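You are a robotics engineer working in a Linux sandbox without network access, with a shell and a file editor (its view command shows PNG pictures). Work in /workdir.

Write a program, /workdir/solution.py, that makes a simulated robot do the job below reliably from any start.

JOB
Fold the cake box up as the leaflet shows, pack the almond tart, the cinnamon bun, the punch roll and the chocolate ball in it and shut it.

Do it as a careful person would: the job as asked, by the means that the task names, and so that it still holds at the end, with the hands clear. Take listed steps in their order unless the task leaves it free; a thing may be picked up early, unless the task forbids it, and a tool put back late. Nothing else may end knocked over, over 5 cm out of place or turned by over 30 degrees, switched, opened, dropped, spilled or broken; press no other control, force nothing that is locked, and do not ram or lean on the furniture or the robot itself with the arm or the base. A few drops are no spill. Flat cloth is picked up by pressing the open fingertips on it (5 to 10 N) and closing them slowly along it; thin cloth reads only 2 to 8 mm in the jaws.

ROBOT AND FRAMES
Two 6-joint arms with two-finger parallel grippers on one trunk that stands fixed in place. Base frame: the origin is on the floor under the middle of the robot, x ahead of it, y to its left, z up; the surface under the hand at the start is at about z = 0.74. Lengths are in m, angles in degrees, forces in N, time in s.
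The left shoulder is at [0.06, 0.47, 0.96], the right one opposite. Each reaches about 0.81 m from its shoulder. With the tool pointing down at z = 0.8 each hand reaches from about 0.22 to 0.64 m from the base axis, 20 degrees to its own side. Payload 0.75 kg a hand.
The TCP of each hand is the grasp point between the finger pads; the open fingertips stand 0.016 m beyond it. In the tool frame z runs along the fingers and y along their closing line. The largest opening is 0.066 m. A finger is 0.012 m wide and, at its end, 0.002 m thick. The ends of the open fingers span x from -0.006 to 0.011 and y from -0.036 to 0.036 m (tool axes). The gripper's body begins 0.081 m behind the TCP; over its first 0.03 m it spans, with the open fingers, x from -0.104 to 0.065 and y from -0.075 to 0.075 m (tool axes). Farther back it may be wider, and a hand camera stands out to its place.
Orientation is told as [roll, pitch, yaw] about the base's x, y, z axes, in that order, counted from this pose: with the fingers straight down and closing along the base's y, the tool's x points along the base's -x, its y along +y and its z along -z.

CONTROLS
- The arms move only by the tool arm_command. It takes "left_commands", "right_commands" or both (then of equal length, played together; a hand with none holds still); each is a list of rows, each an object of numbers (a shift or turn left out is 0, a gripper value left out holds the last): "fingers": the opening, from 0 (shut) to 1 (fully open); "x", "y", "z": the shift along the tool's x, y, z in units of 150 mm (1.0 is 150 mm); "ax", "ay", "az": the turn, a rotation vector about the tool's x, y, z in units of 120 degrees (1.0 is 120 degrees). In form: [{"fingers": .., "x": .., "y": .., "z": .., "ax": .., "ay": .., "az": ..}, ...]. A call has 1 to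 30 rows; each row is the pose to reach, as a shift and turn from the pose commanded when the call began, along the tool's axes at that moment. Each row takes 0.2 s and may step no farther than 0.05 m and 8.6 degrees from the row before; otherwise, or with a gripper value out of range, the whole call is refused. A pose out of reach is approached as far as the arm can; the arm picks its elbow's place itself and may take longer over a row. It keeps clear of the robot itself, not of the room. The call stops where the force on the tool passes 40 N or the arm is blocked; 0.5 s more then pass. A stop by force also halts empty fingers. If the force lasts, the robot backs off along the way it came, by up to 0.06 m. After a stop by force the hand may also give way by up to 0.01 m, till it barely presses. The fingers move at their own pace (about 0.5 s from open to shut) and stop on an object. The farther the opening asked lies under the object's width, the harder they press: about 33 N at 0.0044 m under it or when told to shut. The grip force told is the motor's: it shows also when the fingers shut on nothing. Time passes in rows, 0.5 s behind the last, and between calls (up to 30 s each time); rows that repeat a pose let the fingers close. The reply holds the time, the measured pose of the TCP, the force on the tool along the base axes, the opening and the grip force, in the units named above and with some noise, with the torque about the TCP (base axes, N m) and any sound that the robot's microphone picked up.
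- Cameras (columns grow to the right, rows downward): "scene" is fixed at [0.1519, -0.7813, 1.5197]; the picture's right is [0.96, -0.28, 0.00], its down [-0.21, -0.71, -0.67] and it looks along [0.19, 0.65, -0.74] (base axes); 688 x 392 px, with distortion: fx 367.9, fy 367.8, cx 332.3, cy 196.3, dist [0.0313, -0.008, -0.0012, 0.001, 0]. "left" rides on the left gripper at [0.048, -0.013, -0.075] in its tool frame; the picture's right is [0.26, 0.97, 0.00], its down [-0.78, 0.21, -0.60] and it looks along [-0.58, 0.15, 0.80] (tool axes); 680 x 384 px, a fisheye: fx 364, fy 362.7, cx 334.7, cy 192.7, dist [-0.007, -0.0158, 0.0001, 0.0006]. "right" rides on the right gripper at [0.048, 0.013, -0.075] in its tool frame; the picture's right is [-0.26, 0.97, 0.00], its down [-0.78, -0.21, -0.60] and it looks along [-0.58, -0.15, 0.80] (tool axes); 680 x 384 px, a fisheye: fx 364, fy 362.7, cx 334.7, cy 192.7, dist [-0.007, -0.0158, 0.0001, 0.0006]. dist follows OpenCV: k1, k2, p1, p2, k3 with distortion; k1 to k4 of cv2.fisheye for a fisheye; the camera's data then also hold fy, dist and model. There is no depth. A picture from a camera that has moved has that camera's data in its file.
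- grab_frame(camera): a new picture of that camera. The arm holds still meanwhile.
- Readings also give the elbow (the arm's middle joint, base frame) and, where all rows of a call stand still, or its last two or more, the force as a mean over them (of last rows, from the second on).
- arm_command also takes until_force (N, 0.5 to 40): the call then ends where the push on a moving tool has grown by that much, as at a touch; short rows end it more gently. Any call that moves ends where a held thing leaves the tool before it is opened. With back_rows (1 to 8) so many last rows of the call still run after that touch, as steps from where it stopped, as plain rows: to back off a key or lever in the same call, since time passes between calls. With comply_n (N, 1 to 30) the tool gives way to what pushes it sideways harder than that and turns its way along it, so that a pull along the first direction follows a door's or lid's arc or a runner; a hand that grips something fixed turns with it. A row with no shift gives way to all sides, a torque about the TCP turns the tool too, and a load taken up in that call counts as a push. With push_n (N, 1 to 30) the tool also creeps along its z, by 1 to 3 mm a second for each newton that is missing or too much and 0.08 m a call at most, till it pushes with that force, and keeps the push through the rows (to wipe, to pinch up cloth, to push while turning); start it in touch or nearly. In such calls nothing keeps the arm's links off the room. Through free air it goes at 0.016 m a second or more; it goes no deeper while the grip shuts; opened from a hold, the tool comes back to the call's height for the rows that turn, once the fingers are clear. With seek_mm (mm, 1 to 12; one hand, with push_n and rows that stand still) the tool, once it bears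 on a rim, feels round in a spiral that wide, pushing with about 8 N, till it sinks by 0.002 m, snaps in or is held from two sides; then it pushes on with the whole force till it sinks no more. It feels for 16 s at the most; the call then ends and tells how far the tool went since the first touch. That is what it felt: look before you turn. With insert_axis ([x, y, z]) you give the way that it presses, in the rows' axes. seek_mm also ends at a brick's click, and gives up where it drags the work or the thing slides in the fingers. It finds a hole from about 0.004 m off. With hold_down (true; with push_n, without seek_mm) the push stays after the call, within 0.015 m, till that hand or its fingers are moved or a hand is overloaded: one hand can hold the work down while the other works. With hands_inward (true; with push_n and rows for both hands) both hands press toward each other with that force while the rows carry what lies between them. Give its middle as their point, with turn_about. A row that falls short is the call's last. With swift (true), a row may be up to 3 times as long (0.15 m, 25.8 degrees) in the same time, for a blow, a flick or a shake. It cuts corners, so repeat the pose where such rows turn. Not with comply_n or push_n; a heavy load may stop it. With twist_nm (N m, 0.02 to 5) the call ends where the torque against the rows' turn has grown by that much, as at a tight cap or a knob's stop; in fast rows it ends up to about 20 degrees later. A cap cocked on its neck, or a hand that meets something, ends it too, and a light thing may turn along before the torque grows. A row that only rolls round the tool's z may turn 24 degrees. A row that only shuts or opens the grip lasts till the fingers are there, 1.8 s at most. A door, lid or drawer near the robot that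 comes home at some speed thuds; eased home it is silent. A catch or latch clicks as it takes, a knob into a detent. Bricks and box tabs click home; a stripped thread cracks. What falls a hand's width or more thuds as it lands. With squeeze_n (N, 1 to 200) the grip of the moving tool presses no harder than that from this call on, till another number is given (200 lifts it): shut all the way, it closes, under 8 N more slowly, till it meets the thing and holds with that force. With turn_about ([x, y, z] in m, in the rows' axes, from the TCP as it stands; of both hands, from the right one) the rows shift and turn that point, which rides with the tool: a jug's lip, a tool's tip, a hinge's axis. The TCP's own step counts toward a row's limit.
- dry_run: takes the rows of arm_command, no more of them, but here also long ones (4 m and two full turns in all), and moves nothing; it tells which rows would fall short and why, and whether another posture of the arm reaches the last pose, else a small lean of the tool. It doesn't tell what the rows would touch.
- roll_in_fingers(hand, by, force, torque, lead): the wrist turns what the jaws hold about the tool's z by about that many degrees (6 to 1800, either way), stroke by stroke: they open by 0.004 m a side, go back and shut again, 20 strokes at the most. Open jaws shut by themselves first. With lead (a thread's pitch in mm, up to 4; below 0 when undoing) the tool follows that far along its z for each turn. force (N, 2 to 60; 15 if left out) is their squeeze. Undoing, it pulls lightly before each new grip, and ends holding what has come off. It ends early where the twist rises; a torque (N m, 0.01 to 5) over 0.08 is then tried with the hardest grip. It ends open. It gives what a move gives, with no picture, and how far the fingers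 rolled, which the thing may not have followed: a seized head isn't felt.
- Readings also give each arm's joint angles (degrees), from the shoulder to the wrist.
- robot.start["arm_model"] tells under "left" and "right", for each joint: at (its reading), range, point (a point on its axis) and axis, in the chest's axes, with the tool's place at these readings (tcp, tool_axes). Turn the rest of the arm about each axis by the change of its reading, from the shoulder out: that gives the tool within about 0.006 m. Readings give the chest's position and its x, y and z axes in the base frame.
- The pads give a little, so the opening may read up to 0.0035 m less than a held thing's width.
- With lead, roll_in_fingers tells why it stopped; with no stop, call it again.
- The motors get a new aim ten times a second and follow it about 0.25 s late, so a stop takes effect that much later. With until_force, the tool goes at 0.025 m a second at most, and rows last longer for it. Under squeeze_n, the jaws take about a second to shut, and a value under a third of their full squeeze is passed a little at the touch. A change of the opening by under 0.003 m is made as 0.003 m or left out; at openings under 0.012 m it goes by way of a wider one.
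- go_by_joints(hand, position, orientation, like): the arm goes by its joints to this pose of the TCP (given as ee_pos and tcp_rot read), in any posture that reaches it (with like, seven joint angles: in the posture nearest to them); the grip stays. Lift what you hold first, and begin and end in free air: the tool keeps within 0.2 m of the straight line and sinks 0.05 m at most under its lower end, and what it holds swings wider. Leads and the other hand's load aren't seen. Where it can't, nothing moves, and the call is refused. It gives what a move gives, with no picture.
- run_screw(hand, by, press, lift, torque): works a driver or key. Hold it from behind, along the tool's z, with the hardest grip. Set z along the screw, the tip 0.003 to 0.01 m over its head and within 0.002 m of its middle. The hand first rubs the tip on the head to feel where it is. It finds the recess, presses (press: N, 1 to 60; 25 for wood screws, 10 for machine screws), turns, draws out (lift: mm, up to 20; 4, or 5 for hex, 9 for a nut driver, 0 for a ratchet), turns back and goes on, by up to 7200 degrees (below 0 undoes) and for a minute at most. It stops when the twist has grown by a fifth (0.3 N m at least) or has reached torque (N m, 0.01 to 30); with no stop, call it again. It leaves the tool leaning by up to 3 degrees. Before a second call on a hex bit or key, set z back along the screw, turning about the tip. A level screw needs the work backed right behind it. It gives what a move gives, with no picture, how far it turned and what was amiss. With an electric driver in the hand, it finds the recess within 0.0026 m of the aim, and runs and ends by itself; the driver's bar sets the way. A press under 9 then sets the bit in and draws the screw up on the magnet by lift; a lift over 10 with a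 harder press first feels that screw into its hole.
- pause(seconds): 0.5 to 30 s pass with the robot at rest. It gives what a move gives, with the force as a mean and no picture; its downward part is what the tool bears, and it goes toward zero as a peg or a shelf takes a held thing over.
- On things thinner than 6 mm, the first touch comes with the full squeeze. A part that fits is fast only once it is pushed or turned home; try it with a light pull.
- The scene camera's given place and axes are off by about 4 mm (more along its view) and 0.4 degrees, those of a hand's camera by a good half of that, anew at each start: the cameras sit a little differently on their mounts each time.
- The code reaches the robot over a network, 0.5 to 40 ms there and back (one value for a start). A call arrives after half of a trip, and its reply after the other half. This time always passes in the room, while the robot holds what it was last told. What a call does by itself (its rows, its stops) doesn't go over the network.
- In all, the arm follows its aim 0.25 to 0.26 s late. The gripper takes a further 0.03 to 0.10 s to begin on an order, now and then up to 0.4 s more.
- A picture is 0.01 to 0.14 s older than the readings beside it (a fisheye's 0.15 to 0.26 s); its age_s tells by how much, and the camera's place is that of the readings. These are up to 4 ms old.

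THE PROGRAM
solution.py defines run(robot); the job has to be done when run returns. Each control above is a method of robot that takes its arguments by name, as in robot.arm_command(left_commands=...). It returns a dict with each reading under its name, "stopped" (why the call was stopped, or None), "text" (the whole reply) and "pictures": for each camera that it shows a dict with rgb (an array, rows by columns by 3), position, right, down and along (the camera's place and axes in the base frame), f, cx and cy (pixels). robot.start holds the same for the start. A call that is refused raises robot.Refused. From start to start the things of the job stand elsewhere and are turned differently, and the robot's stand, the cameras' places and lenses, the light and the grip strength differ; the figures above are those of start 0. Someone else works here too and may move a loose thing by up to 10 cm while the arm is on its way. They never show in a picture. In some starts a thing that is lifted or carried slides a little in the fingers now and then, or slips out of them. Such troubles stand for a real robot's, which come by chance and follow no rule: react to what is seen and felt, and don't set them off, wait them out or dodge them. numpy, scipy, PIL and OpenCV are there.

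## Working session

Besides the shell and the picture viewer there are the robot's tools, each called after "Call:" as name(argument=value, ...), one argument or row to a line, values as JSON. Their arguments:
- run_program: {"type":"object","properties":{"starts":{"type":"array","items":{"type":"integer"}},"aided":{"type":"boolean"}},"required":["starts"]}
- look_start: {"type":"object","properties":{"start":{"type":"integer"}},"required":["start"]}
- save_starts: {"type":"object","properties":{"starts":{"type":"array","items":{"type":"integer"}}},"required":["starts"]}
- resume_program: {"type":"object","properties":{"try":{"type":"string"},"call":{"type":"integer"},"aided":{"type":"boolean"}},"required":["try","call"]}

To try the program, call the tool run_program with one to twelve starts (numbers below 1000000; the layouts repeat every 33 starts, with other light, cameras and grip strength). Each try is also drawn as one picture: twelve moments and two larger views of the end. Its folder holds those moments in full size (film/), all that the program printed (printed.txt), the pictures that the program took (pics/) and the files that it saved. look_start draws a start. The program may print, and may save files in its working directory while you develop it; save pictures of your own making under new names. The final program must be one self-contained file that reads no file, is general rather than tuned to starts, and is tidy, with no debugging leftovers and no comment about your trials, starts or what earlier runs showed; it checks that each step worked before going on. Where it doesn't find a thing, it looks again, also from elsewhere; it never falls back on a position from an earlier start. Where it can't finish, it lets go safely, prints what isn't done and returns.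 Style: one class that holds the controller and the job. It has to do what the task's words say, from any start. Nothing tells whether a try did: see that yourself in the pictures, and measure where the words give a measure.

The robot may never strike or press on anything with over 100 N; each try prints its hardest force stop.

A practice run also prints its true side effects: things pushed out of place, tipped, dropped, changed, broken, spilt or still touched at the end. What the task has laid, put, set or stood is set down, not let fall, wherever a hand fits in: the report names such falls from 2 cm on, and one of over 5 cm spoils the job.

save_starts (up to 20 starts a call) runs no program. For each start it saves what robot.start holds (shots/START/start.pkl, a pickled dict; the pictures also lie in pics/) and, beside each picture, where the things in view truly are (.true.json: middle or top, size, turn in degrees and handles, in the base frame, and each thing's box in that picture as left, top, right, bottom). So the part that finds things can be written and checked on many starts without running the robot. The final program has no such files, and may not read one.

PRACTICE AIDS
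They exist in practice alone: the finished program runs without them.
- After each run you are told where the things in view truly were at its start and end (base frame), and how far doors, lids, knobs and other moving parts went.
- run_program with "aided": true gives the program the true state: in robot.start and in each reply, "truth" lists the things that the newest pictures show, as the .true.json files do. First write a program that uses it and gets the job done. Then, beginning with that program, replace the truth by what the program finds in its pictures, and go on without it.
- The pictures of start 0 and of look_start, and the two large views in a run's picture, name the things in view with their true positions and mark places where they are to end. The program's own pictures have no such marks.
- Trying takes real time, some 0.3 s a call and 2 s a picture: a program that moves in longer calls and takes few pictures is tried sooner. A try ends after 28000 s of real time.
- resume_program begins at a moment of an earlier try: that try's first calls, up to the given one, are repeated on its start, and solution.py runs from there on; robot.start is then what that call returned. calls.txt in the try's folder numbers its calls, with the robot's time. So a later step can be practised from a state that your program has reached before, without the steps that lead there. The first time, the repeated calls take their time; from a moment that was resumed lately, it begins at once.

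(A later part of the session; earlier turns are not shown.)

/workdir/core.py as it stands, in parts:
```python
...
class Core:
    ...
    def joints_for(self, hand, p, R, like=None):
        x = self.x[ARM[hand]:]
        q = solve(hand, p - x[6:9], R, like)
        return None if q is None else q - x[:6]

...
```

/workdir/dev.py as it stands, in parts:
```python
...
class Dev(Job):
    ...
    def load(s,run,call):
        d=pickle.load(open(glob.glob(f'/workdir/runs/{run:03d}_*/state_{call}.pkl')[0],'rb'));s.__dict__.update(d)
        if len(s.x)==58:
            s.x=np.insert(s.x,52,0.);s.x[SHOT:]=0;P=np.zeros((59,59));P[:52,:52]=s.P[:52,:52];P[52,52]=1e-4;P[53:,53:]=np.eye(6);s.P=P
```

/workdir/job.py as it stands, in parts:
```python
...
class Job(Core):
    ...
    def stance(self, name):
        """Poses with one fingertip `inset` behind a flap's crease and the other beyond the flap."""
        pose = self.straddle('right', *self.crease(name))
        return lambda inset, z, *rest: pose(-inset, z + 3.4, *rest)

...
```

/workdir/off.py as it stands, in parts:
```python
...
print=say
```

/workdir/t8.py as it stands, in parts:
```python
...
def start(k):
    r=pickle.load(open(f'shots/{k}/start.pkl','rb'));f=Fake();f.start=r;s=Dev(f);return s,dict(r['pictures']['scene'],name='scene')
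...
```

```bash
cd /workdir && ls runs | tail -8; grep -n "== fold_front_walls" runs/064_start32/log.txt; awk '/== fold_front_walls/{f=1} f' runs/064_start32/log.txt | cut -c1-260 | head -120
```

```text
063_start11
063_start14
063_start19
063_start32
063_start7
064_start10
064_start29
064_start32
153:== fold_front_walls
== fold_front_walls
[470] see right 0.95 box [ 362.4 -214.5  181.1] err [ 5.2 -3.5 -0.2] {'top': (0, 0), 'inner': (0, 0)} 
[473] see right 0.95 box [ 362.1 -214.3  181. ] err [ 4.9 -3.3 -0.3] {} 
[480] inner down: in (-13.2, 3.2) out (52.8, 1.8) op 66.0 g 0.2 F 3,28 | -0.1 0.6 -0.0
[481] inner squeeze: in (-13.2, 3.2) out (48.5, 1.7) op 61.7 g 16.4 F 7,29 | -0.1 0.8 -0.1
[482] inner rolled: in (-13.2, 3.7) out (46.2, 18.0) op 61.1 g 15.0 F 5,24 | -0.1 8.5 10.1
[483] inner rolled: in (-12.0, 3.7) out (40.9, 29.1) op 58.7 g 6.8 F 1,26 | -0.1 14.1 18.3
[484] inner rolled: in (-12.1, 3.9) out (33.3, 36.4) op 55.8 g 0.1 F -1,19 | -0.0 0.4 8.3
[485] inner rolled: in (-12.5, 3.9) out (27.4, 42.4) op 55.4 g 0.1 F -1,26 | -0.0 0.5 8.3
[493] see right 0.92 box [ 361.6 -215.4  181.1] err [ 4.9 -3.4 -0.3] {'top': (4, 0), 'inner': (4, 8)} [191.2, 187.2, 175.2, 91.19999999999999, 87.2, 87.2, 79.19999999999999]
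[496] see right 0.95 box [ 361.5 -215.7  181. ] err [ 4.7 -3.6 -0.4] {'top': (4, 0), 'inner': (4, 8)} 
[504] inner down: in (-10.0, 3.2) out (55.3, 1.3) op 65.3 g 0.1 F -6,25 | -0.0 0.5 8.3
[505] inner squeeze: in (-9.5, 3.0) out (49.6, 1.2) op 59.1 g 6.4 F 6,25 | -0.0 0.5 8.3
[506] inner rolled: in (-9.6, 3.7) out (45.6, 17.0) op 56.8 g 0.1 F 6,26 | -0.1 7.0 19.1
[507] inner rolled: in (-9.6, 3.7) out (40.3, 27.7) op 55.4 g 6.6 F 3,24 | -0.1 10.5 29.1
[508] inner rolled: in (-9.3, 3.9) out (34.7, 35.3) op 54.1 g 2.5 F 0,25 | -0.1 10.8 40.0
[509] STOP stopped in row 6 (right hand): the force on the tool passed its limit at 40 N (the readings are from after the stop); the commanded pose is now the me: tips [  -4.1 -176.2   37.6] [  -4.6 -139.5    4.9] op 49.2 g 0.1 F [ 2. -0.  0.] | box [ 357.2 -2
[514] see right 0.88 box [ 361.6 -220.4  181. ] err [ 4.4 -3.4 -0.3] {'top': (8, 0), 'inner': (8, 19)} [117.2, 169.2, 163.2, 143.2, 73.19999999999999, 63.199999999999996, 63.2]
[522] inner down: in (-16.7, 3.3) out (49.3, 2.8) op 66.0 g 0.1 F 1,24 | -0.0 0.4 19.4
[523] inner closed: in (-16.5, 3.3) out (46.2, 2.6) op 62.7 g 2.7 F -1,24 | -0.0 0.4 19.4
[524] inner closed: in (-17.3, 3.3) out (44.1, 2.6) op 61.4 g 8.3 F 4,22 | -0.0 0.4 19.4
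[525] inner rolled: in (-17.3, 3.5) out (40.6, 16.9) op 59.4 g 1.4 F 1,27 | -0.1 5.5 32.9
[526] inner rolled: in (-17.5, 3.7) out (33.9, 27.9) op 56.8 g 5.1 F -3,26 | -0.1 7.5 45.8
[527] inner rolled: in (-17.1, 4.0) out (27.4, 35.5) op 54.5 g 0.1 F -5,23 | -0.1 12.6 53.7
[528] inner rolled: in (-11.0, 3.7) out (25.9, 39.7) op 51.5 g 0.1 F 4,15 | -0.1 8.2 59.6
[536] see right 0.97 box [ 362.2 -226.4  180.6] err [ 4.8 -3.5 -0.4] {'top': (13, 0), 'inner': (14, 29)} [104.0, 174.0, 212.0, 208.0, 182.0, 80.0, 80.0]
[544] inner down: in (-19.1, 3.5) out (46.9, 3.1) op 66.0 g 0.0 F -0,24 | -0.0 0.5 29.0
[545] inner closed: in (-18.9, 3.3) out (39.8, 2.5) op 58.7 g 2.6 F 4,25 | -0.0 1.0 30.1
[546] inner closed: in (-18.8, 3.1) out (36.6, 2.3) op 55.4 g 2.2 F 4,27 | -0.1 2.4 34.6
[547] inner closed: in (-18.8, 3.1) out (33.3, 2.5) op 52.1 g 2.1 F 4,26 | -0.1 3.6 38.7
[548] inner closed: in (-18.8, 3.3) out (30.0, 2.6) op 48.8 g 3.0 F 4,29 | -0.1 4.6 42.2
[549] inner closed: in (-18.8, 3.2) out (26.7, 2.7) op 45.5 g 1.9 F 4,25 | -0.1 6.0 45.7
[550] inner slid: in (-18.8, 2.9) out (-0.3, 2.8) op 18.5 g 8.3 F 3,26 | -0.0 13.8 73.8
[551] inner rolled: in (-19.1, 3.7) out (-4.0, 9.7) op 16.2 g 6.0 F 0,25 | -0.0 45.1 69.0
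[552] inner rolled: in (-17.2, 3.8) out (-9.2, 11.6) op 11.2 g 0.5 F -1,22 | -0.0 57.7 78.3
[553] inner rolled: in (-15.4, 3.3) out (0.4, 4.3) op 15.8 g 0.1 F -0,11 | -0.0 35.4 50.8
[559] see right 0.84 box [ 362.8 -238.9  180.9] err [ 5.  -3.7 -0.3] {'top': (34, 28), 'inner': (35, 41)} [82.0, 78.0, 78.0, 76.0, 127.99999999999999, 134.0, 152.0]
[564] pinched: tips [-93.    2.9  36.7] [-93.7   2.9  36.6] op 0.7 g 33.0 F [5. 3. 2.] | box [ 357.2 -235.5  181.2] 0 top 28 inner 41 side+ 82 side- 82 ear+ 81 ear- 80 heel+ -23 heel- -14
[565] carried: tips [-93.5   2.6  37.1] [-94.2   2.6  37. ] op 0.7 g 32.8 F [6. 6. 4.] | box [ 332.4 -135.   180.2] 0 top 28 inner 41 side+ 82 side- 82 ear+ 81 ear- 80 heel+ -23 heel- -14
[570] see right 0.98 box [ 336.9 -137.3  179.9] err [ 4.6 -2.4 -0.2] {} 
[578] pinched: tips [  -4.8 -151.4   32.1] [  -4.8 -150.7   32.4] op 0.7 g 32.9 F [-3.  6. -0.] | box [ 333.4 -134.   180.2] 0 top 28 inner 41 side+ 82 side- 82 ear+ 81 ear- 80 heel+ -23 heel- -14
[579] raised: tips [ -6.1 -95.3  88.1] [ -6.1 -94.6  88.1] op 0.7 g 32.5 F [  9. -18.   0.] | box [ 333.6 -133.9  180.2] 0 front 75 top 15 inner 3 side+ 82 side- 81 ear+ 87 ear- 87 heel+ -23 heel- -14
[581] off: tips [  -5.7 -148.9  143.9] [  -5.6 -119.6  148.7] op 29.7 g 0.1 F [-0.  1. -5.] | box [ 333.8 -133.8  180.2] 0 front 35 top 22 inner 20 side+ 82 side- 81 ear+ 82 ear- 81 heel+ -23 heel- -14
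[585] see left 0.98 box [ 340.2 -137.2  179.9] err [ 6.4 -3.5 -0.1] {'front': (34, 35), 'top': (22, 22), 'inner': (22, 20)} [166.0, 165.60000000000002, 82.0]
[588] sleeve 43 press 0: tips [  -6.9 -158.8   28.5] [  -7.  -134.6   55.5] op 36.3 g 0.1 F [ 5. -6.  3.] | box [ 333.9 -133.5  180.1] 0 front 35 top 24 inner 22 side+ 82 side- 81 ear+ 81 ear- 81 heel+ -23 heel- -14
[589] sleeve 60 press 0: tips [  -7.4 -124.9   42.9] [  -7.4 -100.6   69.9] op 36.3 g 0.1 F [ 4. -6.  2.] | box [ 334.2 -133.4  180.1] 0 front 59 top 32 inner 31 side+ 82 side- 81 ear+ 84 ear- 83 heel+ -23 heel- -14
[590] sleeve 66 press 0: tips [ -8.3 -94.7  45.7] [ -8.4 -73.   69.7] op 32.3 g 0.0 F [ 5. -9.  3.] | box [ 334.2 -133.2  180.2] 0 front 77 top 37 inner 37 side+ 82 side- 81 ear+ 87 ear- 87 heel+ -23 heel- -14
[591] sleeve 76 press 3: tips [ -8.5 -88.3  34.1] [ -8.8 -61.   64.2] op 40.6 g 0.1 F [ 4. -7.  4.] | box [ 334.2 -133.2  180.2] 0 front 83 top 41 inner 44 side+ 82 side- 82 ear+ 88 ear- 91 heel+ -23 heel- -14
[593] sleeve 100 press 5: tips [ -9.  -86.7  25.9] [ -8.9 -56.   52.5] op 40.6 g 0.5 F [ 3. -7.  4.] | box [ 334.2 -133.3  180.2] 0 front 88 top 48 inner 57 side+ 85 side- 86 ear+ 91 ear- 95 heel+ -23 heel- -14
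[595] sleeve 125 press 5: tips [ -7.7 -86.3  24.8] [ -7.7 -56.5  41.1] op 34.0 g 0.7 F [ 4. -7.  4.] | box [ 334.2 -133.3  180.2] 0 front 88 top 55 inner 71 side+ 86 side- 86 ear+ 90 ear- 90 heel+ -23 heel- -14
[597] sleeve 150 press 4: tips [ -7.8 -85.3  26. ] [ -7.8 -63.4  32.3] op 22.8 g 0.6 F [ 4. -7.  3.] | box [ 334.2 -133.2  180.2] 0 front 88 top 54 inner 94 side+ 87 side- 87 ear+ 90 ear- 90 heel+ -23 heel- -14
[599] sleeve 165 press -1: tips [ -6.1 -85.2  29.2] [ -6.1 -70.5  31.5] op 14.9 g 0.6 F [ 5. -8.  1.] | box [ 334.4 -133.   180.2] 0 front 89 top 52 inner 110 side+ 88 side- 88 ear+ 90 ear- 90 heel+ -23 heel- -14
[600] sleeve 178 press 0: tips [ -5.3 -84.7  35. ] [ -5.3 -76.1  35.2] op 8.6 g 1.1 F [  5. -10.   0.] | box [ 334.4 -133.   180.2] 0 front 90 top 53 inner 122 side+ 88 side- 88 ear+ 90 ear- 90 heel+ -23 heel- -14
[601] shut: tips [ -5.5 -83.4  35.3] [ -5.4 -78.1  35.3] op 5.3 g 17.0 F [  7. -13.   1.] | box [ 334.4 -132.8  180.3] 0 front 90 top 55 inner 125 side+ 88 side- 88 ear+ 90 ear- 90 heel+ -23 heel- -14
[602] down: tips [ -5.5 -83.4  35.2] [ -5.4 -78.1  35.2] op 5.3 g 17.1 F [  6. -10.   8.] | box [ 334.4 -132.8  180.3] 0 front 90 top 55 inner 125 side+ 88 side- 88 ear+ 90 ear- 90 heel+ -23 heel- -14
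[603] down: tips [ -5.5 -83.5  35.3] [ -5.4 -78.2  35.3] op 5.3 g 17.6 F [-1.  2. 15.] | box [ 334.4 -132.8  180.3] 0 front 90 top 55 inner 125 side+ 88 side- 88 ear+ 90 ear- 90 heel+ -23 heel- -14
[604] down: tips [ -5.6 -83.6  33.6] [ -5.6 -78.3  33.6] op 5.3 g 18.3 F [ 2. -2. 21.] | box [ 334.4 -132.8  180.3] 0 front 90 top 55 inner 124 side+ 88 side- 88 ear+ 90 ear- 90 heel+ -23 heel- -14
[605] down: tips [ -5.9 -83.6  29.7] [ -5.8 -78.   29.7] op 5.6 g 18.1 F [-1.  1. 22.] | box [ 334.4 -132.8  180.3] 0 front 90 top 55 inner 124 side+ 88 side- 88 ear+ 90 ear- 90 heel+ -23 heel- -14
[606] down: tips [ -5.6 -83.6  24.7] [ -5.6 -78.   24.7] op 5.6 g 19.1 F [-1.  1. 23.] | box [ 334.4 -132.8  180.3] 0 front 90 top 55 inner 124 side+ 88 side- 88 ear+ 90 ear- 90 heel+ -23 heel- -14
[607] STOP stopped in row 2 (left hand): the force on the tool passed its limit at 40 N (the readings are from after the stop); the commanded pose is now the mea: tips [ -0.2 -85.8   5.3] [  0.2 -69.6   4.8] op 16.2 g 0.3 F [ 1. -2.  1.] | box [ 334.4 -124.9  
[608] off: tips [ -3.2 -88.7  77. ] [ -2.3 -58.3  78.6] op 30.4 g 0.1 F [-9. 17. -2.] | box [ 333.8 -121.1  181.3] 0 front 52 top 29 inner 74 side+ 88 side- 88 ear+ 87 ear- 87 heel+ -23 heel- -14
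[612] see left 0.64 box [ 333.7 -119.   180.8] err [-0.1  2.2 -0.7] {'front': (55, 52), 'top': (58, 29), 'inner': (59, 74), 'side+': (83, 88), 'ear+': (82, 87), 'side-': (83, 88), 'ear-': (81, 87)} [4.0, -42.0, 28.0, -20.0, -41.2, -56.8]
[615] see left 0.95 box [ 340.  -124.6  181.5] err [ 6.2 -3.3 -0. ] {'front': (49, 52), 'top': (51, 29), 'inner': (50, 74), 'ear+': (81, 87), 'ear-': (81, 87)} [-52.0, 43.2, 34.0, 48.0, -50.4, -46.400000000000006]
[618] sleeve 101 press 3: tips [  -5.2 -125.3   28.4] [  -5.2 -101.1   55.1] op 36.0 g 0.1 F [ 4. -6.  4.] | box [ 333.8 -121.2  181.5] 0 front 52 top 30 inner 76 side+ 88 side- 88 ear+ 87 ear- 87 heel+ -23 heel- -14
[622] sleeve 101 press -2: tips [  -6.4 -112.    30.7] [ -6.5 -87.8  57.3] op 36.0 g 0.2 F [ 3. -4.  1.] | box [ 333.8 -121.3  181.5] 0 front 57 top 31 inner 78 side+ 88 side- 88 ear+ 87 ear- 87 heel+ -23 heel- -14
[623] sleeve 101 press 3: tips [ -7.2 -93.7  28.2] [ -7.4 -69.   55.2] op 36.6 g 0.7 F [ 5. -8.  5.] | box [ 333.8 -121.2  181.5] 0 front 71 top 32 inner 81 side+ 88 side- 89 ear+ 89 ear- 94 heel+ -23 heel- -14
[627] sleeve 101 press -2: tips [ -6.7 -88.4  26.4] [ -7.  -58.9  52.4] op 39.3 g 0.8 F [ 3. -4.  2.] | box [ 334.2 -121.3  181.5] 0 front 80 top 32 inner 81 side+ 89 side- 89 ear+ 89 ear- 89 heel+ -23 heel- -14
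[631] sleeve 101 press -2: tips [ -5.7 -88.4  24.4] [ -6.2 -57.   51.2] op 41.3 g 1.0 F [ 3. -6.  2.] | box [ 334.2 -122.   181.3] 0 front 80 top 32 inner 81 side+ 89 side- 89 ear+ 89 ear- 89 heel+ -23 heel- -14
[632] sleeve 125 press 3: tips [ -6.  -88.1  23.3] [ -6.2 -57.5  39.8] op 34.7 g 0.5 F [ 5. -8.  4.] | box [ 334.2 -122.   181.3] 0 front 85 top 36 inner 94 side+ 89 side- 89 ear+ 89 ear- 89 heel+ -23 heel- -14
[633] sleeve 150 press 3: tips [ -6.2 -87.1  25.3] [ -6.3 -64.6  31.8] op 23.4 g 0.7 F [ 5. -9.  3.] | box [ 334.2 -122.   181.4] 0 front 88 top 41 inner 109 side+ 90 side- 90 ear+ 90 ear- 90 heel+ -23 heel- -14
[634] sleeve 165 press 0: tips [ -5.9 -84.5  30.2] [ -5.8 -70.4  32.4] op 14.2 g 1.3 F [  5. -11.   1.] | box [ 333.8 -119.9  182. ] 0 front 89 top 43 inner 118 side+ 90 side- 90 ear+ 90 ear- 90 heel+ -23 heel- -14
[635] sleeve 178 press 0: tips [ -5.9 -83.8  35.8] [ -5.9 -75.9  36. ] op 7.9 g 3.7 F [-1.  5.  1.] | box [ 334.4 -119.8  181.7] 0 front 90 top 49 inner 124 side+ 90 side- 90 ear+ 90 ear- 90 heel+ -23 heel- -14
[636] shut: tips [ -6.2 -82.7  36.5] [ -6.2 -77.7  36.5] op 5.0 g 17.4 F [  8. -14.  -2.] | box [ 334.4 -119.3  181.7] 0 front 90 top 53 inner 126 side+ 90 side- 90 ear+ 90 ear- 90 heel+ -23 heel- -14
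[637] down: tips [ -6.7 -83.4  35.2] [ -6.7 -78.1  35.2] op 5.3 g 17.6 F [ 1. -4. 10.] | box [ 334.1 -119.4  181.9] 0 front 90 top 54 inner 125 side+ 90 side- 90 ear+ 90 ear- 90 heel+ -23 heel- -14
[638] down: tips [ -6.7 -83.4  35.2] [ -6.7 -78.1  35.2] op 5.3 g 17.4 F [-0.  0. 15.] | box [ 334.1 -119.4  181.9] 0 front 90 top 54 inner 125 side+ 90 side- 90 ear+ 90 ear- 90 heel+ -23 heel- -14
[639] down: tips [ -6.8 -83.6  33.9] [ -6.8 -78.3  33.9] op 5.3 g 18.3 F [  5. -10.  21.] | box [ 334.1 -119.4  181.9] 0 front 90 top 55 inner 125 side+ 90 side- 90 ear+ 90 ear- 90 heel+ -23 heel- -14
[640] down: tips [ -7.1 -83.6  30.5] [ -7.  -78.   30.5] op 5.6 g 18.0 F [-0. -0. 22.] | box [ 334.1 -119.4  181.9] 0 front 90 top 55 inner 124 side+ 90 side- 90 ear+ 90 ear- 90 heel+ -23 heel- -14
[641] down: tips [ -6.8 -83.6  26.1] [ -6.7 -78.   26.1] op 5.6 g 19.2 F [-3.  4. 23.] | box [ 334.3 -119.4  181.8] 0 front 90 top 55 inner 124 side+ 90 side- 90 ear+ 90 ear- 90 heel+ -23 heel- -14
[642] off: tips [ -3.2 -77.7 104.1] [ -3.6 -47.3 105.2] op 30.4 g 0.0 F [-0. -1. -4.] | box [ 334.9 -101.   180.6] 0 front 52 top 29 inner 75 side+ 91 side- 90 ear+ 89 ear- 88 heel+ -24 heel- -13
[646] see left 0.80 box [ 338.3 -104.6  180.1] err [ 3.4 -3.6 -0.5] {'front': (49, 52), 'top': (50, 29), 'inner': (51, 75), 'side+': (88, 91), 'ear+': (81, 89), 'ear-': (81, 88)} [-28.0, -44.0, -48.0, -6.0, -48.4, -47.199999999999996]
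[650] sleeve 101 press 2: tips [  -4.6 -125.1   28. ] [  -4.3 -100.9   54.6] op 36.0 g 0.0 F [ 4. -6.  3.] | box [ 335.1 -101.6  180.5] 0 front 52 top 30 inner 77 side+ 91 side- 90 ear+ 89 ear- 88 heel+ -24 heel- -13
[652] sleeve 101 press 1: tips [  -4.2 -119.6   30.4] [ -4.1 -95.4  57. ] op 36.0 g 0.1 F [ 5. -6.  2.] | box [ 335.1 -108.5  180.5] 0 front 52 top 30 inner 76 side+ 91 side- 90 ear+ 89 ear- 88 heel+ -24 heel- -13
[655] sleeve 101 press -0: tips [  -4.4 -112.2   27.9] [ -4.3 -88.   54.5] op 36.0 g 0.1 F [ 3. -6.  2.] | box [ 334.5 -121.9  180.6] 0 front 56 top 32 inner 83 side+ 91 side- 90 ear+ 89 ear- 88 heel+ -24 heel- -13
[656] sleeve 101 press 3: tips [  -5.  -112.    28.3] [ -4.8 -82.5  54.3] op 39.3 g 0.8 F [ 4. -7.  5.] | box [ 334.8 -125.9  180.6] 0 front 59 top 32 inner 84 side+ 91 side- 90 ear+ 89 ear- 90 heel+ -24 heel- -13
[657] sleeve 101 press 3: tips [  -4.7 -113.9   26.7] [ -4.7 -81.8  54.1] op 42.2 g 0.9 F [ 5. -7.  6.] | box [ 335.7 -127.8  180.4] 0 front 59 top 32 inner 84 side+ 91 side- 90 ear+ 89 ear- 89 heel+ -24 heel- -13
[661] sleeve 125 press 18: tips [  -5.9 -110.8   37. ] [ -5.5 -80.4  54.3] op 35.0 g 3.1 F [ 4. -6. 19.] | box [ 337.1 -131.5  180.5] 0 front 61 top 32 inner 84 side+ 91 side- 90 ear+ 91 ear- 97 heel+ -24 heel- -13
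[665] sleeve 150 press 18: tips [  -6.3 -106.6   45.6] [ -6.2 -79.9  54.6] op 28.1 g 18.9 F [ 4. -6. 22.] | box [ 337.1 -131.4  180.5] 0 front 63 top 9 inner 107 side+ 91 side- 90 ear+ 92 ear- 100 heel+ -24 heel- -13
[669] sleeve 165 press 15: tips [  -6.3 -108.6   49.6] [ -6.2 -83.   54.7] op 26.1 g 16.8 F [-1.  4. 19.] | box [ 336.7 -130.4  180.4] 0 front 62 top 18 inner 99 side+ 92 side- 90 ear+ 90 ear- 98 heel+ -24 heel- -13
[673] sleeve 178 press 15: tips [  -6.2 -108.8   50.6] [ -6.2 -99.9  51. ] op 8.9 g 0.1 F [-2.  1. 18.] | box [ 336.4 -130.6  180.3] 1 front 46 top 35 inner 85 side+ 91 side- 91 ear+ 89 ear- 88 heel+ -24 heel- -13
[674] shut: tips [  -6.  -113.4   41.4] [  -6.  -113.4   41.4] op 0.0 g 22.3 F [ 1. -3.  4.] | box [ 335.9 -133.1  180.5] 1 front 28 top 36 inner 91 side+ 91 side- 90 ear+ 88 ear- 87 heel+ -24 heel- -13
[675] down: tips [  -5.4 -118.9   29.4] [  -5.4 -118.9   29.4] op 0.0 g 22.5 F [-1.  1.  4.] | box [ 334.4 -134.1  180.7] 0 front 14 top 36 inner 104 side+ 91 side- 90 ear+ 88 ear- 82 heel+ -24 heel- -13
[676] down: tips [  -5.1 -124.8   19.4] [  -5.1 -124.8   19.4] op 0.0 g 22.5 F [-2.  3.  4.] | box [ 333.4 -136.1  181. ] 0 top 36 inner 105 side+ 91 side- 90 ear+ 82 ear- 81 heel+ -24 heel- -13
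[677] down: tips [  -3.4 -127.9   11.8] [  -3.4 -127.9   11.8] op 0.0 g 23.1 F [ 3. -7.  5.] | box [ 333.3 -136.   181.2] 0 top 37 inner 121 side+ 91 side- 90 ear+ 82 ear- 81 heel+ -24 heel- -13
[678] down: tips [  -3.  -128.     6.8] [  -3.  -128.     6.8] op 0.0 g 23.0 F [ 1. -4.  6.] | box [ 333.1 -136.   181.3] 0 top 37 inner 143 side+ 91 side- 90 ear+ 85 ear- 85 heel+ -24 heel- -13
[679] down: tips [  -3.  -128.     6.4] [  -3.  -128.     6.4] op 0.0 g 22.5 F [ 2. -3. 12.] | box [ 333.1 -136.   181.3] 0 top 36 inner 145 side+ 91 side- 90 ear+ 85 ear- 85 heel+ -24 heel- -13
[680] off: tips [  -5.2 -159.8   83.8] [  -4.7 -129.4   82.4] op 30.4 g 0.0 F [-1.  0. -4.] | box [ 333.1 -151.9  181.3] 0 front 13 top 27 inner 84 side+ 90 side- 90 ear+ 83 ear- 81 heel+ -24 heel- -13
[684] see left 0.57 box [ 334.1 -111.6  181. ] err [ 0.9 40.3 -0.4] {'front': (77, 13), 'top': (75, 27), 'inner': (75, 84)} [-2.0, 22.0, 20.0, -98.0, -88.0, -162.0]
[687] see left 0.41 box [ 339.9 -113.6  180.7] err [ 6.7 38.4 -0.7] {'front': (87, 13), 'top': (90, 27), 'inner': (90, 84)} [-4.0, -4.0, -6.0, -187.2, -142.4, -174.4]
[687] seek 0.10161718 [ 328.3 -126.6  159.1]
[690] see left 0.74 box [ 338.1 -153.4  180.7] err [ 4.9 -1.4 -0.6] {'front': (33, 13), 'top': (28, 27), 'inner': (28, 84)} [63.2, -10.8, 53.6, 71.6, 93.6, 93.6]
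[693] sleeve 56 press 0: tips [  -6.  -156.8   27.9] [  -5.8 -132.5   54.9] op 36.3 g 0.0 F [ 5. -6.  4.] | box [ 333.2 -152.   181.3] 0 front 13 top 27 inner 84 side+ 90 side- 90 ear+ 83 ear- 81 heel+ -24 heel- -13
[694] sleeve 60 press 0: tips [  -6.2 -125.5   42.7] [  -6.  -101.2   69.7] op 36.3 g 0.0 F [ 4. -6.  3.] | box [ 333.2 -152.   181.3] 0 front 13 top 27 inner 84 side+ 90 side- 90 ear+ 83 ear- 81 heel+ -24 heel- -13
[695] sleeve 66 press 0: tips [  -6.2 -116.7   47. ] [ -5.9 -95.1  71.1] op 32.3 g 0.0 F [ 5. -7.  3.] | box [ 333.2 -172.   181.3] 0 front 17 top 27 inner 86 side+ 90 side- 89 ear+ 83 ear- 81 heel+ -24 heel- -13
[699] sleeve 76 press -2: tips [  -6.4 -111.2   33.5] [ -6.7 -83.7  64.2] op 41.3 g 0.1 F [ 0. -2.  2.] | box [ 333.2 -173.8  181.2] 0 front 12 top 32 inner 107 side+ 90 side- 89 ear+ 82 ear- 81 heel+ -24 heel- -13
[700] sleeve 100 press 3: tips [  -6.7 -111.9   24.9] [ -6.5 -80.6  51.8] op 41.3 g 0.0 F [ 5. -8.  3.] | box [ 333.3 -174.   181.3] 0 front 4 top 34 inner 115 side+ 90 side- 89 ear+ 82 ear- 81 heel+ -24 heel- -13
[701] sleeve 125 press 3: tips [  -6.4 -113.8   23.1] [ -6.  -83.9  39.2] op 34.0 g 0.0 F [ 5. -9.  2.] | box [ 332.6 -176.   181.5] 0 top 34 inner 114 side+ 90 side- 89 ear+ 81 ear- 81 heel+ -24 heel- -13
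[702] sleeve 150 press 3: tips [  -7.1 -117.4   23.3] [ -6.9 -95.2  29.6] op 23.1 g 0.1 F [  6. -13.   2.] | box [ 332.4 -180.   181.5] 0 top 33 inner 110 side+ 90 side- 89 ear+ 81 ear- 81 heel+ -24 heel- -13
[703] sleeve 165 press 0: tips [  -7.3 -121.8   30.3] [  -7.1 -107.4   32.4] op 14.5 g 0.8 F [  7. -14.   3.] | box [ 332.7 -185.2  181.4] 0 top 29 inner 98 side+ 90 side- 89 ear+ 81 ear- 81 heel+ -24 heel- -13
[707] sleeve 178 press 1: tips [  -4.9 -137.5   35.5] [  -4.9 -127.9   35.7] op 9.6 g 0.4 F [  7. -13.   1.] | box [ 334.4 -201.4  181. ] 0 front 10 top 20 inner 73 side+ 90 side- 89 ear+ 81 ear- 80 heel+ -24 heel- -13
[708] shut: tips [  -5.5 -138.8   34.2] [  -5.5 -137.8   34.2] op 1.0 g 25.0 F [ 4. -8. -1.] | box [ 334.6 -203.4  181.6] 0 front 8 top 18 inner 64 side+ 90 side- 89 ear+ 81 ear- 80 heel+ -24 heel- -13
[709] down: tips [  -4.8 -138.9   29.2] [  -4.8 -137.9   29.2] op 1.0 g 24.9 F [  5. -12.   2.] | box [ 333.2 -201.   181.3] 0 front 2 top 20 inner 68 side+ 90 side- 89 ear+ 81 ear- 80 heel+ -24 heel- -13
[710] STOP out of reach, approached as far as the arm can: row 1 (row 1: joint 2 at its end (1 is at the shoulder); short by 0.007 m and 1.0 degrees): tips [  -4.7 -138.9   29.3] [  -4.7 -137.9   29.3] op 1.0 g 25.8 F [  4. -12.   2.] | box [ 333.2 -201.   181
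[711] off: tips [  -4.8 -151.   100.8] [  -4.7 -121.2  104.4] op 30.0 g 0.1 F [-9. 15. -1.] | box [ 333.2 -200.1  181.3] 0 front 13 top 20 inner 67 side+ 90 side- 89 ear+ 81 ear- 80 heel+ -24 heel- -13
[715] see left 0.62 box [ 338.3 -167.5  181.1] err [ 5.1 32.6 -0.3] {'front': (67, 13), 'top': (60, 20), 'inner': (60, 67)} [-16.0, 13.2, 20.0, -98.8, -138.8, -162.8]
[718] see left 0.69 box [ 337.6 -178.3  181.3] err [ 4.4 21.8 -0. ] {'front': (63, 13), 'top': (60, 20), 'inner': (60, 67)} [-16.8, 38.0, 40.0, -116.4, -145.60000000000002, -166.0]
[718] seek 0.12018576 [ 346.1 -235.4  180.7]
[721] see left 0.74 box [ 337.8 -202.   181.1] err [ 4.6 -1.8 -0.2] {'front': (36, 13), 'top': (20, 20), 'inner': (19, 67)} [-106.4, -115.60000000000001, 140.0, 105.2, 142.4, 148.4]
TROUBLE a place is out of reach
```

```bash
cd /workdir && ls runs/049_start28 | head -20; grep -h -E "sleeve|shut|down|click" runs/049_start28/log.txt runs/049_start28/printed.txt 2>/dev/null | cut -c1-250 | head -20; sed -n '465,470p' runs/064_start32/calls.txt; tail -32 runs/064_start29/log.txt | cut -c1-330
```

```text
calls.txt
film.png
printed.txt
shot_0450.pkl
shot_0452.pkl
solution.py
state_452.pkl
[433] sleeve 42 press 0: tips [   0.7 -162.5   29.7] [   0.6 -138.5   56.4] op 35.9 g 0.1 F [ 5. -5.  3.] | box [ 335.3 -135.1  179.9] 0 front 36 top 28 inner 16 side+ 85 side- 80 ear+ 82 ear- 76
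[434] sleeve 60 press 0: tips [  -0.2 -128.6   43. ] [  -0.4 -104.5   69.7] op 35.9 g 0.1 F [ 4. -6.  3.] | box [ 335.3 -135.   179.9] 0 front 59 top 39 inner 25 side+ 84 side- 80 ear+ 85 ear- 82
[435] sleeve 66 press 0: tips [ -0.2 -98.8  45.3] [ -0.2 -76.7  69.7] op 32.9 g 0.3 F [ 5. -7.  3.] | box [ 335.3 -135.1  179.9] 0 front 77 top 45 inner 30 side+ 84 side- 80 ear+ 88 ear- 87
[436] sleeve 76 press 3: tips [ -0.3 -92.3  34.5] [ -0.5 -64.6  65.1] op 41.3 g 0.8 F [ 2. -7.  4.] | box [ 335.3 -135.   179.9] 0 front 84 top 48 inner 36 side+ 84 side- 81 ear+ 89 ear- 95
[437] sleeve 100 press 3: tips [ -1.3 -90.2  27.4] [ -1.3 -59.3  54.4] op 41.0 g 0.4 F [ 4. -6.  5.] | box [ 335.2 -135.   180. ] 0 front 89 top 54 inner 47 side+ 85 side- 86 ear+ 92 ear- 99
[438] sleeve 125 press 3: tips [  0.2 -90.5  24. ] [  0.2 -60.   40.4] op 34.6 g 0.2 F [ 3. -6.  3.] | box [ 335.4 -135.   179.8] 0 front 87 top 69 inner 58 side+ 88 side- 88 ear+ 89 ear- 89
[439] sleeve 150 press 3: tips [  0.2 -89.7  26. ] [  0.2 -69.   32.1] op 21.6 g 0.6 F [ 4. -9.  2.] | box [ 335.4 -135.1  179.8] 0 front 88 top 81 inner 69 side+ 89 side- 89 ear+ 90 ear- 90
[440] sleeve 165 press 0: tips [  1.3 -89.4  29.9] [  1.2 -75.8  32. ] op 13.8 g 1.4 F [  6. -11.  -0.] | box [ 335.4 -135.   179.8] 0 front 89 top 84 inner 80 side+ 89 side- 89 ear+ 90 ear- 90
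[443] sleeve 178 press -3: tips [  0.9 -89.2  34.9] [  0.9 -81.1  35. ] op 8.1 g 0.2 F [  8. -17.   2.] | box [ 334.8 -134.6  179.8] 0 front 90 top 73 inner 106 side+ 89 side- 89 ear+ 90 ear- 90
[444] shut: tips [  0.5 -88.9  35.6] [  0.5 -83.2  35.5] op 5.7 g 16.3 F [ 4. -8.  1.] | box [ 334.8 -135.   180. ] 0 front 90 top 73 inner 107 side+ 89 side- 89 ear+ 90 ear- 90
[445] down: tips [  0.3 -88.9  35. ] [  0.3 -83.2  35. ] op 5.7 g 16.4 F [-6.  9. 11.] | box [ 334.8 -135.   180. ] 0 front 90 top 74 inner 106 side+ 89 side- 89 ear+ 90 ear- 90
[446] down: tips [  0.3 -88.9  35. ] [  0.3 -83.2  35. ] op 5.7 g 16.0 F [ 3. -6. 15.] | box [ 334.8 -135.1  180. ] 0 front 90 top 74 inner 106 side+ 89 side- 89 ear+ 90 ear- 90
[447] down: tips [  0.4 -88.5  33.1] [  0.4 -82.6  33.1] op 5.9 g 16.6 F [-4.  9. 21.] | box [ 334.8 -135.   180. ] 0 front 90 top 88 inner 93 side+ 89 side- 89 ear+ 90 ear- 90 heard: click, click
[448] down: tips [  0.3 -88.7  29.7] [  0.3 -82.5  29.7] op 6.2 g 17.6 F [ 3. -6. 22.] | box [ 334.8 -135.   180. ] 0 front 90 top 88 inner 93 side+ 89 side- 89 ear+ 90 ear- 90
465 543.4 s go_by_joints
466 544.4 s pause
467 544.4 s grab_frame
468 547.4 s go_by_joints
469 548.4 s pause
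470 548.4 s grab_frame
[117] carrying: tips [-335.7 -335.6   11.3] [-315.5 -338.6   11.2] op 20.4 g 3.0 F [1. 0. 2.] | box [ 393.  -246.5  221.9] 0 
[118] carrying: tips [-335.6 -336.5    4.9] [-315.4 -339.5    4.9] op 20.4 g 3.7 F [ 1. -1.  5.] | box [ 393.  -246.5  221.9] 0 
[124] pastry punch roll left 0.93 [407.3 223.9 -56.1] err [  -3.7    0.9 -179.1] 0
[127] pastry chocolate ball left 0.93 [321.8 195.3   0. ] err [-6.2  4.3  5. ] 0
[131] see right 0.95 box [ 389.1 -246.   222.1] err [-3.9  0.6  0.2] {} 
[135] dragged: tips [  7.1 -39.1   2.9] [ 8.8 26.4  3.1] op 65.6 g 0.2 F [-6.  4.  4.] | box [ 371.  -247.   222.9] 0 
[140] see right 0.92 box [ 365.5 -247.3  223.2] err [-3.7  0.4  0.1] {} 
checkpoint prepare 140 t 120.5
== fold_sides
[143] see right 0.94 box [ 365.5 -245.6  223.3] err [-3.7  2.2  0.2] {'side-': (-1, 0)} 
[146] see right 0.99 box [ 365.1 -245.8  223.3] err [-4.   1.9  0.3] {} 
[153] side- down: in (-12.4, 2.4) out (53.2, 0.4) op 65.6 g 0.1 F -6,27 | 0.0
[154] side- squeeze: in (-10.9, 2.4) out (50.1, 0.8) op 61.0 g 16.1 F 9,28 | 0.7
[155] side- rolled: in (-10.9, 2.8) out (47.6, 16.8) op 60.2 g 14.2 F 9,23 | 18.6
[156] side- rolled: in (-11.0, 3.0) out (42.7, 27.8) op 59.2 g 10.0 F 6,30 | 32.0
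[157] side- rolled: in (-12.2, 2.9) out (32.6, 33.8) op 54.4 g 0.1 F -4,22 | 12.4
[158] side- rolled: in (-12.7, 2.9) out (26.3, 40.2) op 54.0 g 0.0 F 2,23 | 12.4
[161] STOP out of reach, approached as far as the arm can: row 4 (row 4: the arm can't take that pose from this posture; short by 0.003 m and 3.0 degrees): tips [-125.5   -3.8   39.4] [-71.7  -4.2   3.3] op 64.8 g 0.0 F [ 3. -1. 10.] | box [ 369.2 -247.8  223.1] 0 side- 12
[162] STOP out of reach, approached as far as the arm can: row 3 (row 3: the arm can't take that pose from this posture; short by 0.012 m and 7.0 degrees): tips [-126.1   -3.8   39.1] [-71.4  -4.2   3.6] op 65.2 g 0.1 F [ 0. -0.  5.] | box [ 368.  -248.8  223. ] 0 side- 12
[163] STOP out of reach, approached as far as the arm can: row 3 (row 3: the arm can't take that pose from this posture; short by 0.01 m and 7.0 degrees): tips [-125.8   -3.6   39. ] [-69.6  -4.2   4.3] op 66.0 g 0.0 F [ 1. -0. -1.] | box [ 367.8 -249.8  223.1] 0 side- 12
[168] see right 0.92 box [ 363.9 -247.4  223.3] err [-4.   2.4  0.2] {'side-': (13, 12)} [384.0, 376.0, 372.0, 342.0, 326.0, 183.60000000000002, 188.39999999999998]
[176] side- down: in (-11.9, 2.1) out (54.1, 1.4) op 66.0 g 0.2 F -5,22 | 12.4
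[177] side- closed: in (-11.3, 2.2) out (48.7, 1.6) op 60.0 g 7.0 F 5,24 | 13.0
[178] side- rolled: in (-11.3, 2.7) out (46.0, 16.0) op 58.8 g 1.8 F 4,26 | 29.7
[179] side- rolled: in (-11.4, 2.9) out (40.5, 27.0) op 57.2 g 6.7 F -2,30 | 43.9
[180] side- rolled: in (-12.3, 3.0) out (32.5, 34.6) op 54.8 g 0.1 F -4,19 | 56.7
[181] side- rolled: in (-10.5, 3.3) out (27.2, 39.1) op 52.0 g 4.1 F 3,20 | 64.7
[184] STOP out of reach, approached as far as the arm can: row 4 (row 4: the arm can't take that pose from this posture; short by 0.004 m and 3.0 degrees): tips [-126.8   -3.5   39.7] [-73.7  -4.7   3.4] op 64.4 g 0.1 F [ 1. -1.  8.] | box [ 369.9 -249.   223.9] 0 side- 31
[185] STOP out of reach, approached as far as the arm can: row 3 (row 3: the arm can't take that pose from this posture; short by 0.012 m and 7.0 degrees): tips [-127.8   -3.1   39.3] [-73.4  -4.6   3.6] op 65.0 g 0.1 F [-1. -0.  4.] | box [ 368.3 -250.5  224.1] 0 side- 31
[186] STOP out of reach, approached as far as the arm can: row 3 (row 3: the arm can't take that pose from this posture; short by 0.012 m and 7.0 degrees): tips [-128.3   -2.8   38.9] [-72.6  -4.5   3.9] op 65.8 g 0.1 F [ 2. -1. -1.] | box [ 367.3 -252.1  224.2] 0 side- 31
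[187] STOP out of reach, approached as far as the arm can: row 3 (row 3: the arm can't take that pose from this posture; short by 0.01 m and 6.0 degrees): tips [-126.7   -2.3   43. ] [-70.5  -5.    8.6] op 66.0 g 0.1 F [ 0. -0. -2.] | box [ 367.4 -252.4  224.3] 0 side- 31
TROUBLE a hand is stuck
```

```bash
cd /workdir && cat off.py; cat > t20.py <<'E'
from off import *
import sys
d=pickle.load(open('runs/064_start29/state_140.pkl','rb'))
s=Dev.__new__(Dev);s.__dict__.update(d)
print([ (j['range']) for j in pickle.load(open('shots/29/start.pkl','rb'))['arm_model']['right']['joints']] if os.path.exists('shots/29/start.pkl') else '')
for box in [(365,-248,223),(388,-200,180),(365,-200,223),(400,-250,223),(400,-200,210),(388,-200,150)]:
    s.x[BOX:BOX+3]=box
    pose=s.stance('side-');print(box);q=None
    for roll in (0,14,26,36,45):
        q=s.joints_for('right',*pose(7,0,roll,60)[:2],q);print('  ',roll,q)
E
python3 t20.py
```

```text
from dev import *
class Fake:
    start=pickle.load(open('/workdir/shots/0/start.pkl','rb'))
def loadshot(run,call):
    shot,x,P,xt,T=pickle.load(open(glob.glob(f'/workdir/runs/{run:03d}_*/shot_{call:04d}.pkl')[0],'rb'))
    s=Dev(Fake());s.x=x.copy();s.P=P.copy();s.calls=call;s.reply={'truth':list(T.values())};return s,shot,xt
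print=sayTraceback (most recent call last):
  File "/workdir/t20.py", line 5, in <module>
    print([ (j['range']) for j in pickle.load(open('shots/29/start.pkl','rb'))['arm_model']['right']['joints']] if os.path.exists('shots/29/start.pkl') else '')
                                  ~~~~~~~~~~~~~~~~~~~~~~~~~~~~~~~~~~~~~~~~~~~~~~~~~~~~~~~~~~~~~~~~~~^^^^^^^^^^
KeyError: 'joints'
```

```bash
cd /workdir && sed -i "s/^print(\[ (j.*$/print(Fake.start['arm_model']['right']['range'])/" t20.py && python3 t20.py
```

```text
[[-175.0, 175.0], [-104.0, 70.0], [0.0, 0.0], [2.0, 178.0], [-175.0, 175.0], [-105.0, 126.0], [-175.0, 175.0]]
(365, -248, 223)
   0 [36.6 42.4 85.   0.7 52.4 82.5]
   14 [ 35.8  34.8 100.3   4.   30.8  79.2]
   26 [ 35.   30.7 111.6  17.2  12.2  65.6]
   36 [ 34.3  29.4 119.7 -43.4  -7.  125.7]
   45 [ 33.5  30.  125.7 -17.1 -21.5  98.8]
(388, -200, 180)
   0 [ 31.7  47.3  74.9   0.7  57.6 -59.4]
   14 [ 35.1  40.2  89.3 -12.1  39.5 -46.8]
   26 [ 38.5  36.5  99.4 -35.6  27.8 -22.5]
   36 [ 41.6  35.3 106.2 -67.9  25.1  11.2]
   45 [ 44.4  35.9 111.1 -94.1  30.1  39.2]
(365, -200, 223)
   0 [40.9 47.3 74.9  0.7 57.6 86.8]
   14 [40.6 38.9 91.9  1.6 35.  85.9]
   26 [ 40.4  34.2 104.1   4.6  15.5  82.9]
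   36 [ 40.2  32.4 112.7 -43.8  -1.9 131.1]
   45 [ 40.   32.6 119.1  -5.9 -17.   93. ]
(400, -250, 223)
   0 [34.1 46.8 75.9  0.7 57.1 80. ]
   14 [33.1 38.6 92.6  4.8 34.9 75.9]
   26 [ 32.   34.  104.5  17.8  16.3  62.5]
   36 [ 31.   32.3 112.9  99.8   7.1 -20. ]
   45 [ 30.1  32.6 119.2 151.7  18.9 -72.6]
(400, -200, 210)
   0 [ 36.7  52.4  64.6   0.7  62.8 -84.4]
   14 [ 37.4  42.9  83.7  -2.2  39.3 -81.6]
   26 [ 38.2  37.7  96.8 -10.3  19.9 -73.3]
   36 [ 38.9  35.5 105.8 -63.4   6.2 -19.9]
   45 [  39.6   35.3  112.5 -150.5   14.7   67.6]
(388, -200, 150)
   0 [ 27.   41.3  87.2   0.7  51.3 -34.1]
   14 [ 32.7  37.4  95.  -18.   42.5 -15. ]
   26 [ 37.9  36.2 100.1 -38.5  40.3   6.7]
   36 [ 42.3  36.8 103.  -55.   43.   24.6]
   45 [ 46.2  38.6 104.6 -66.7  48.3  37.9]
```

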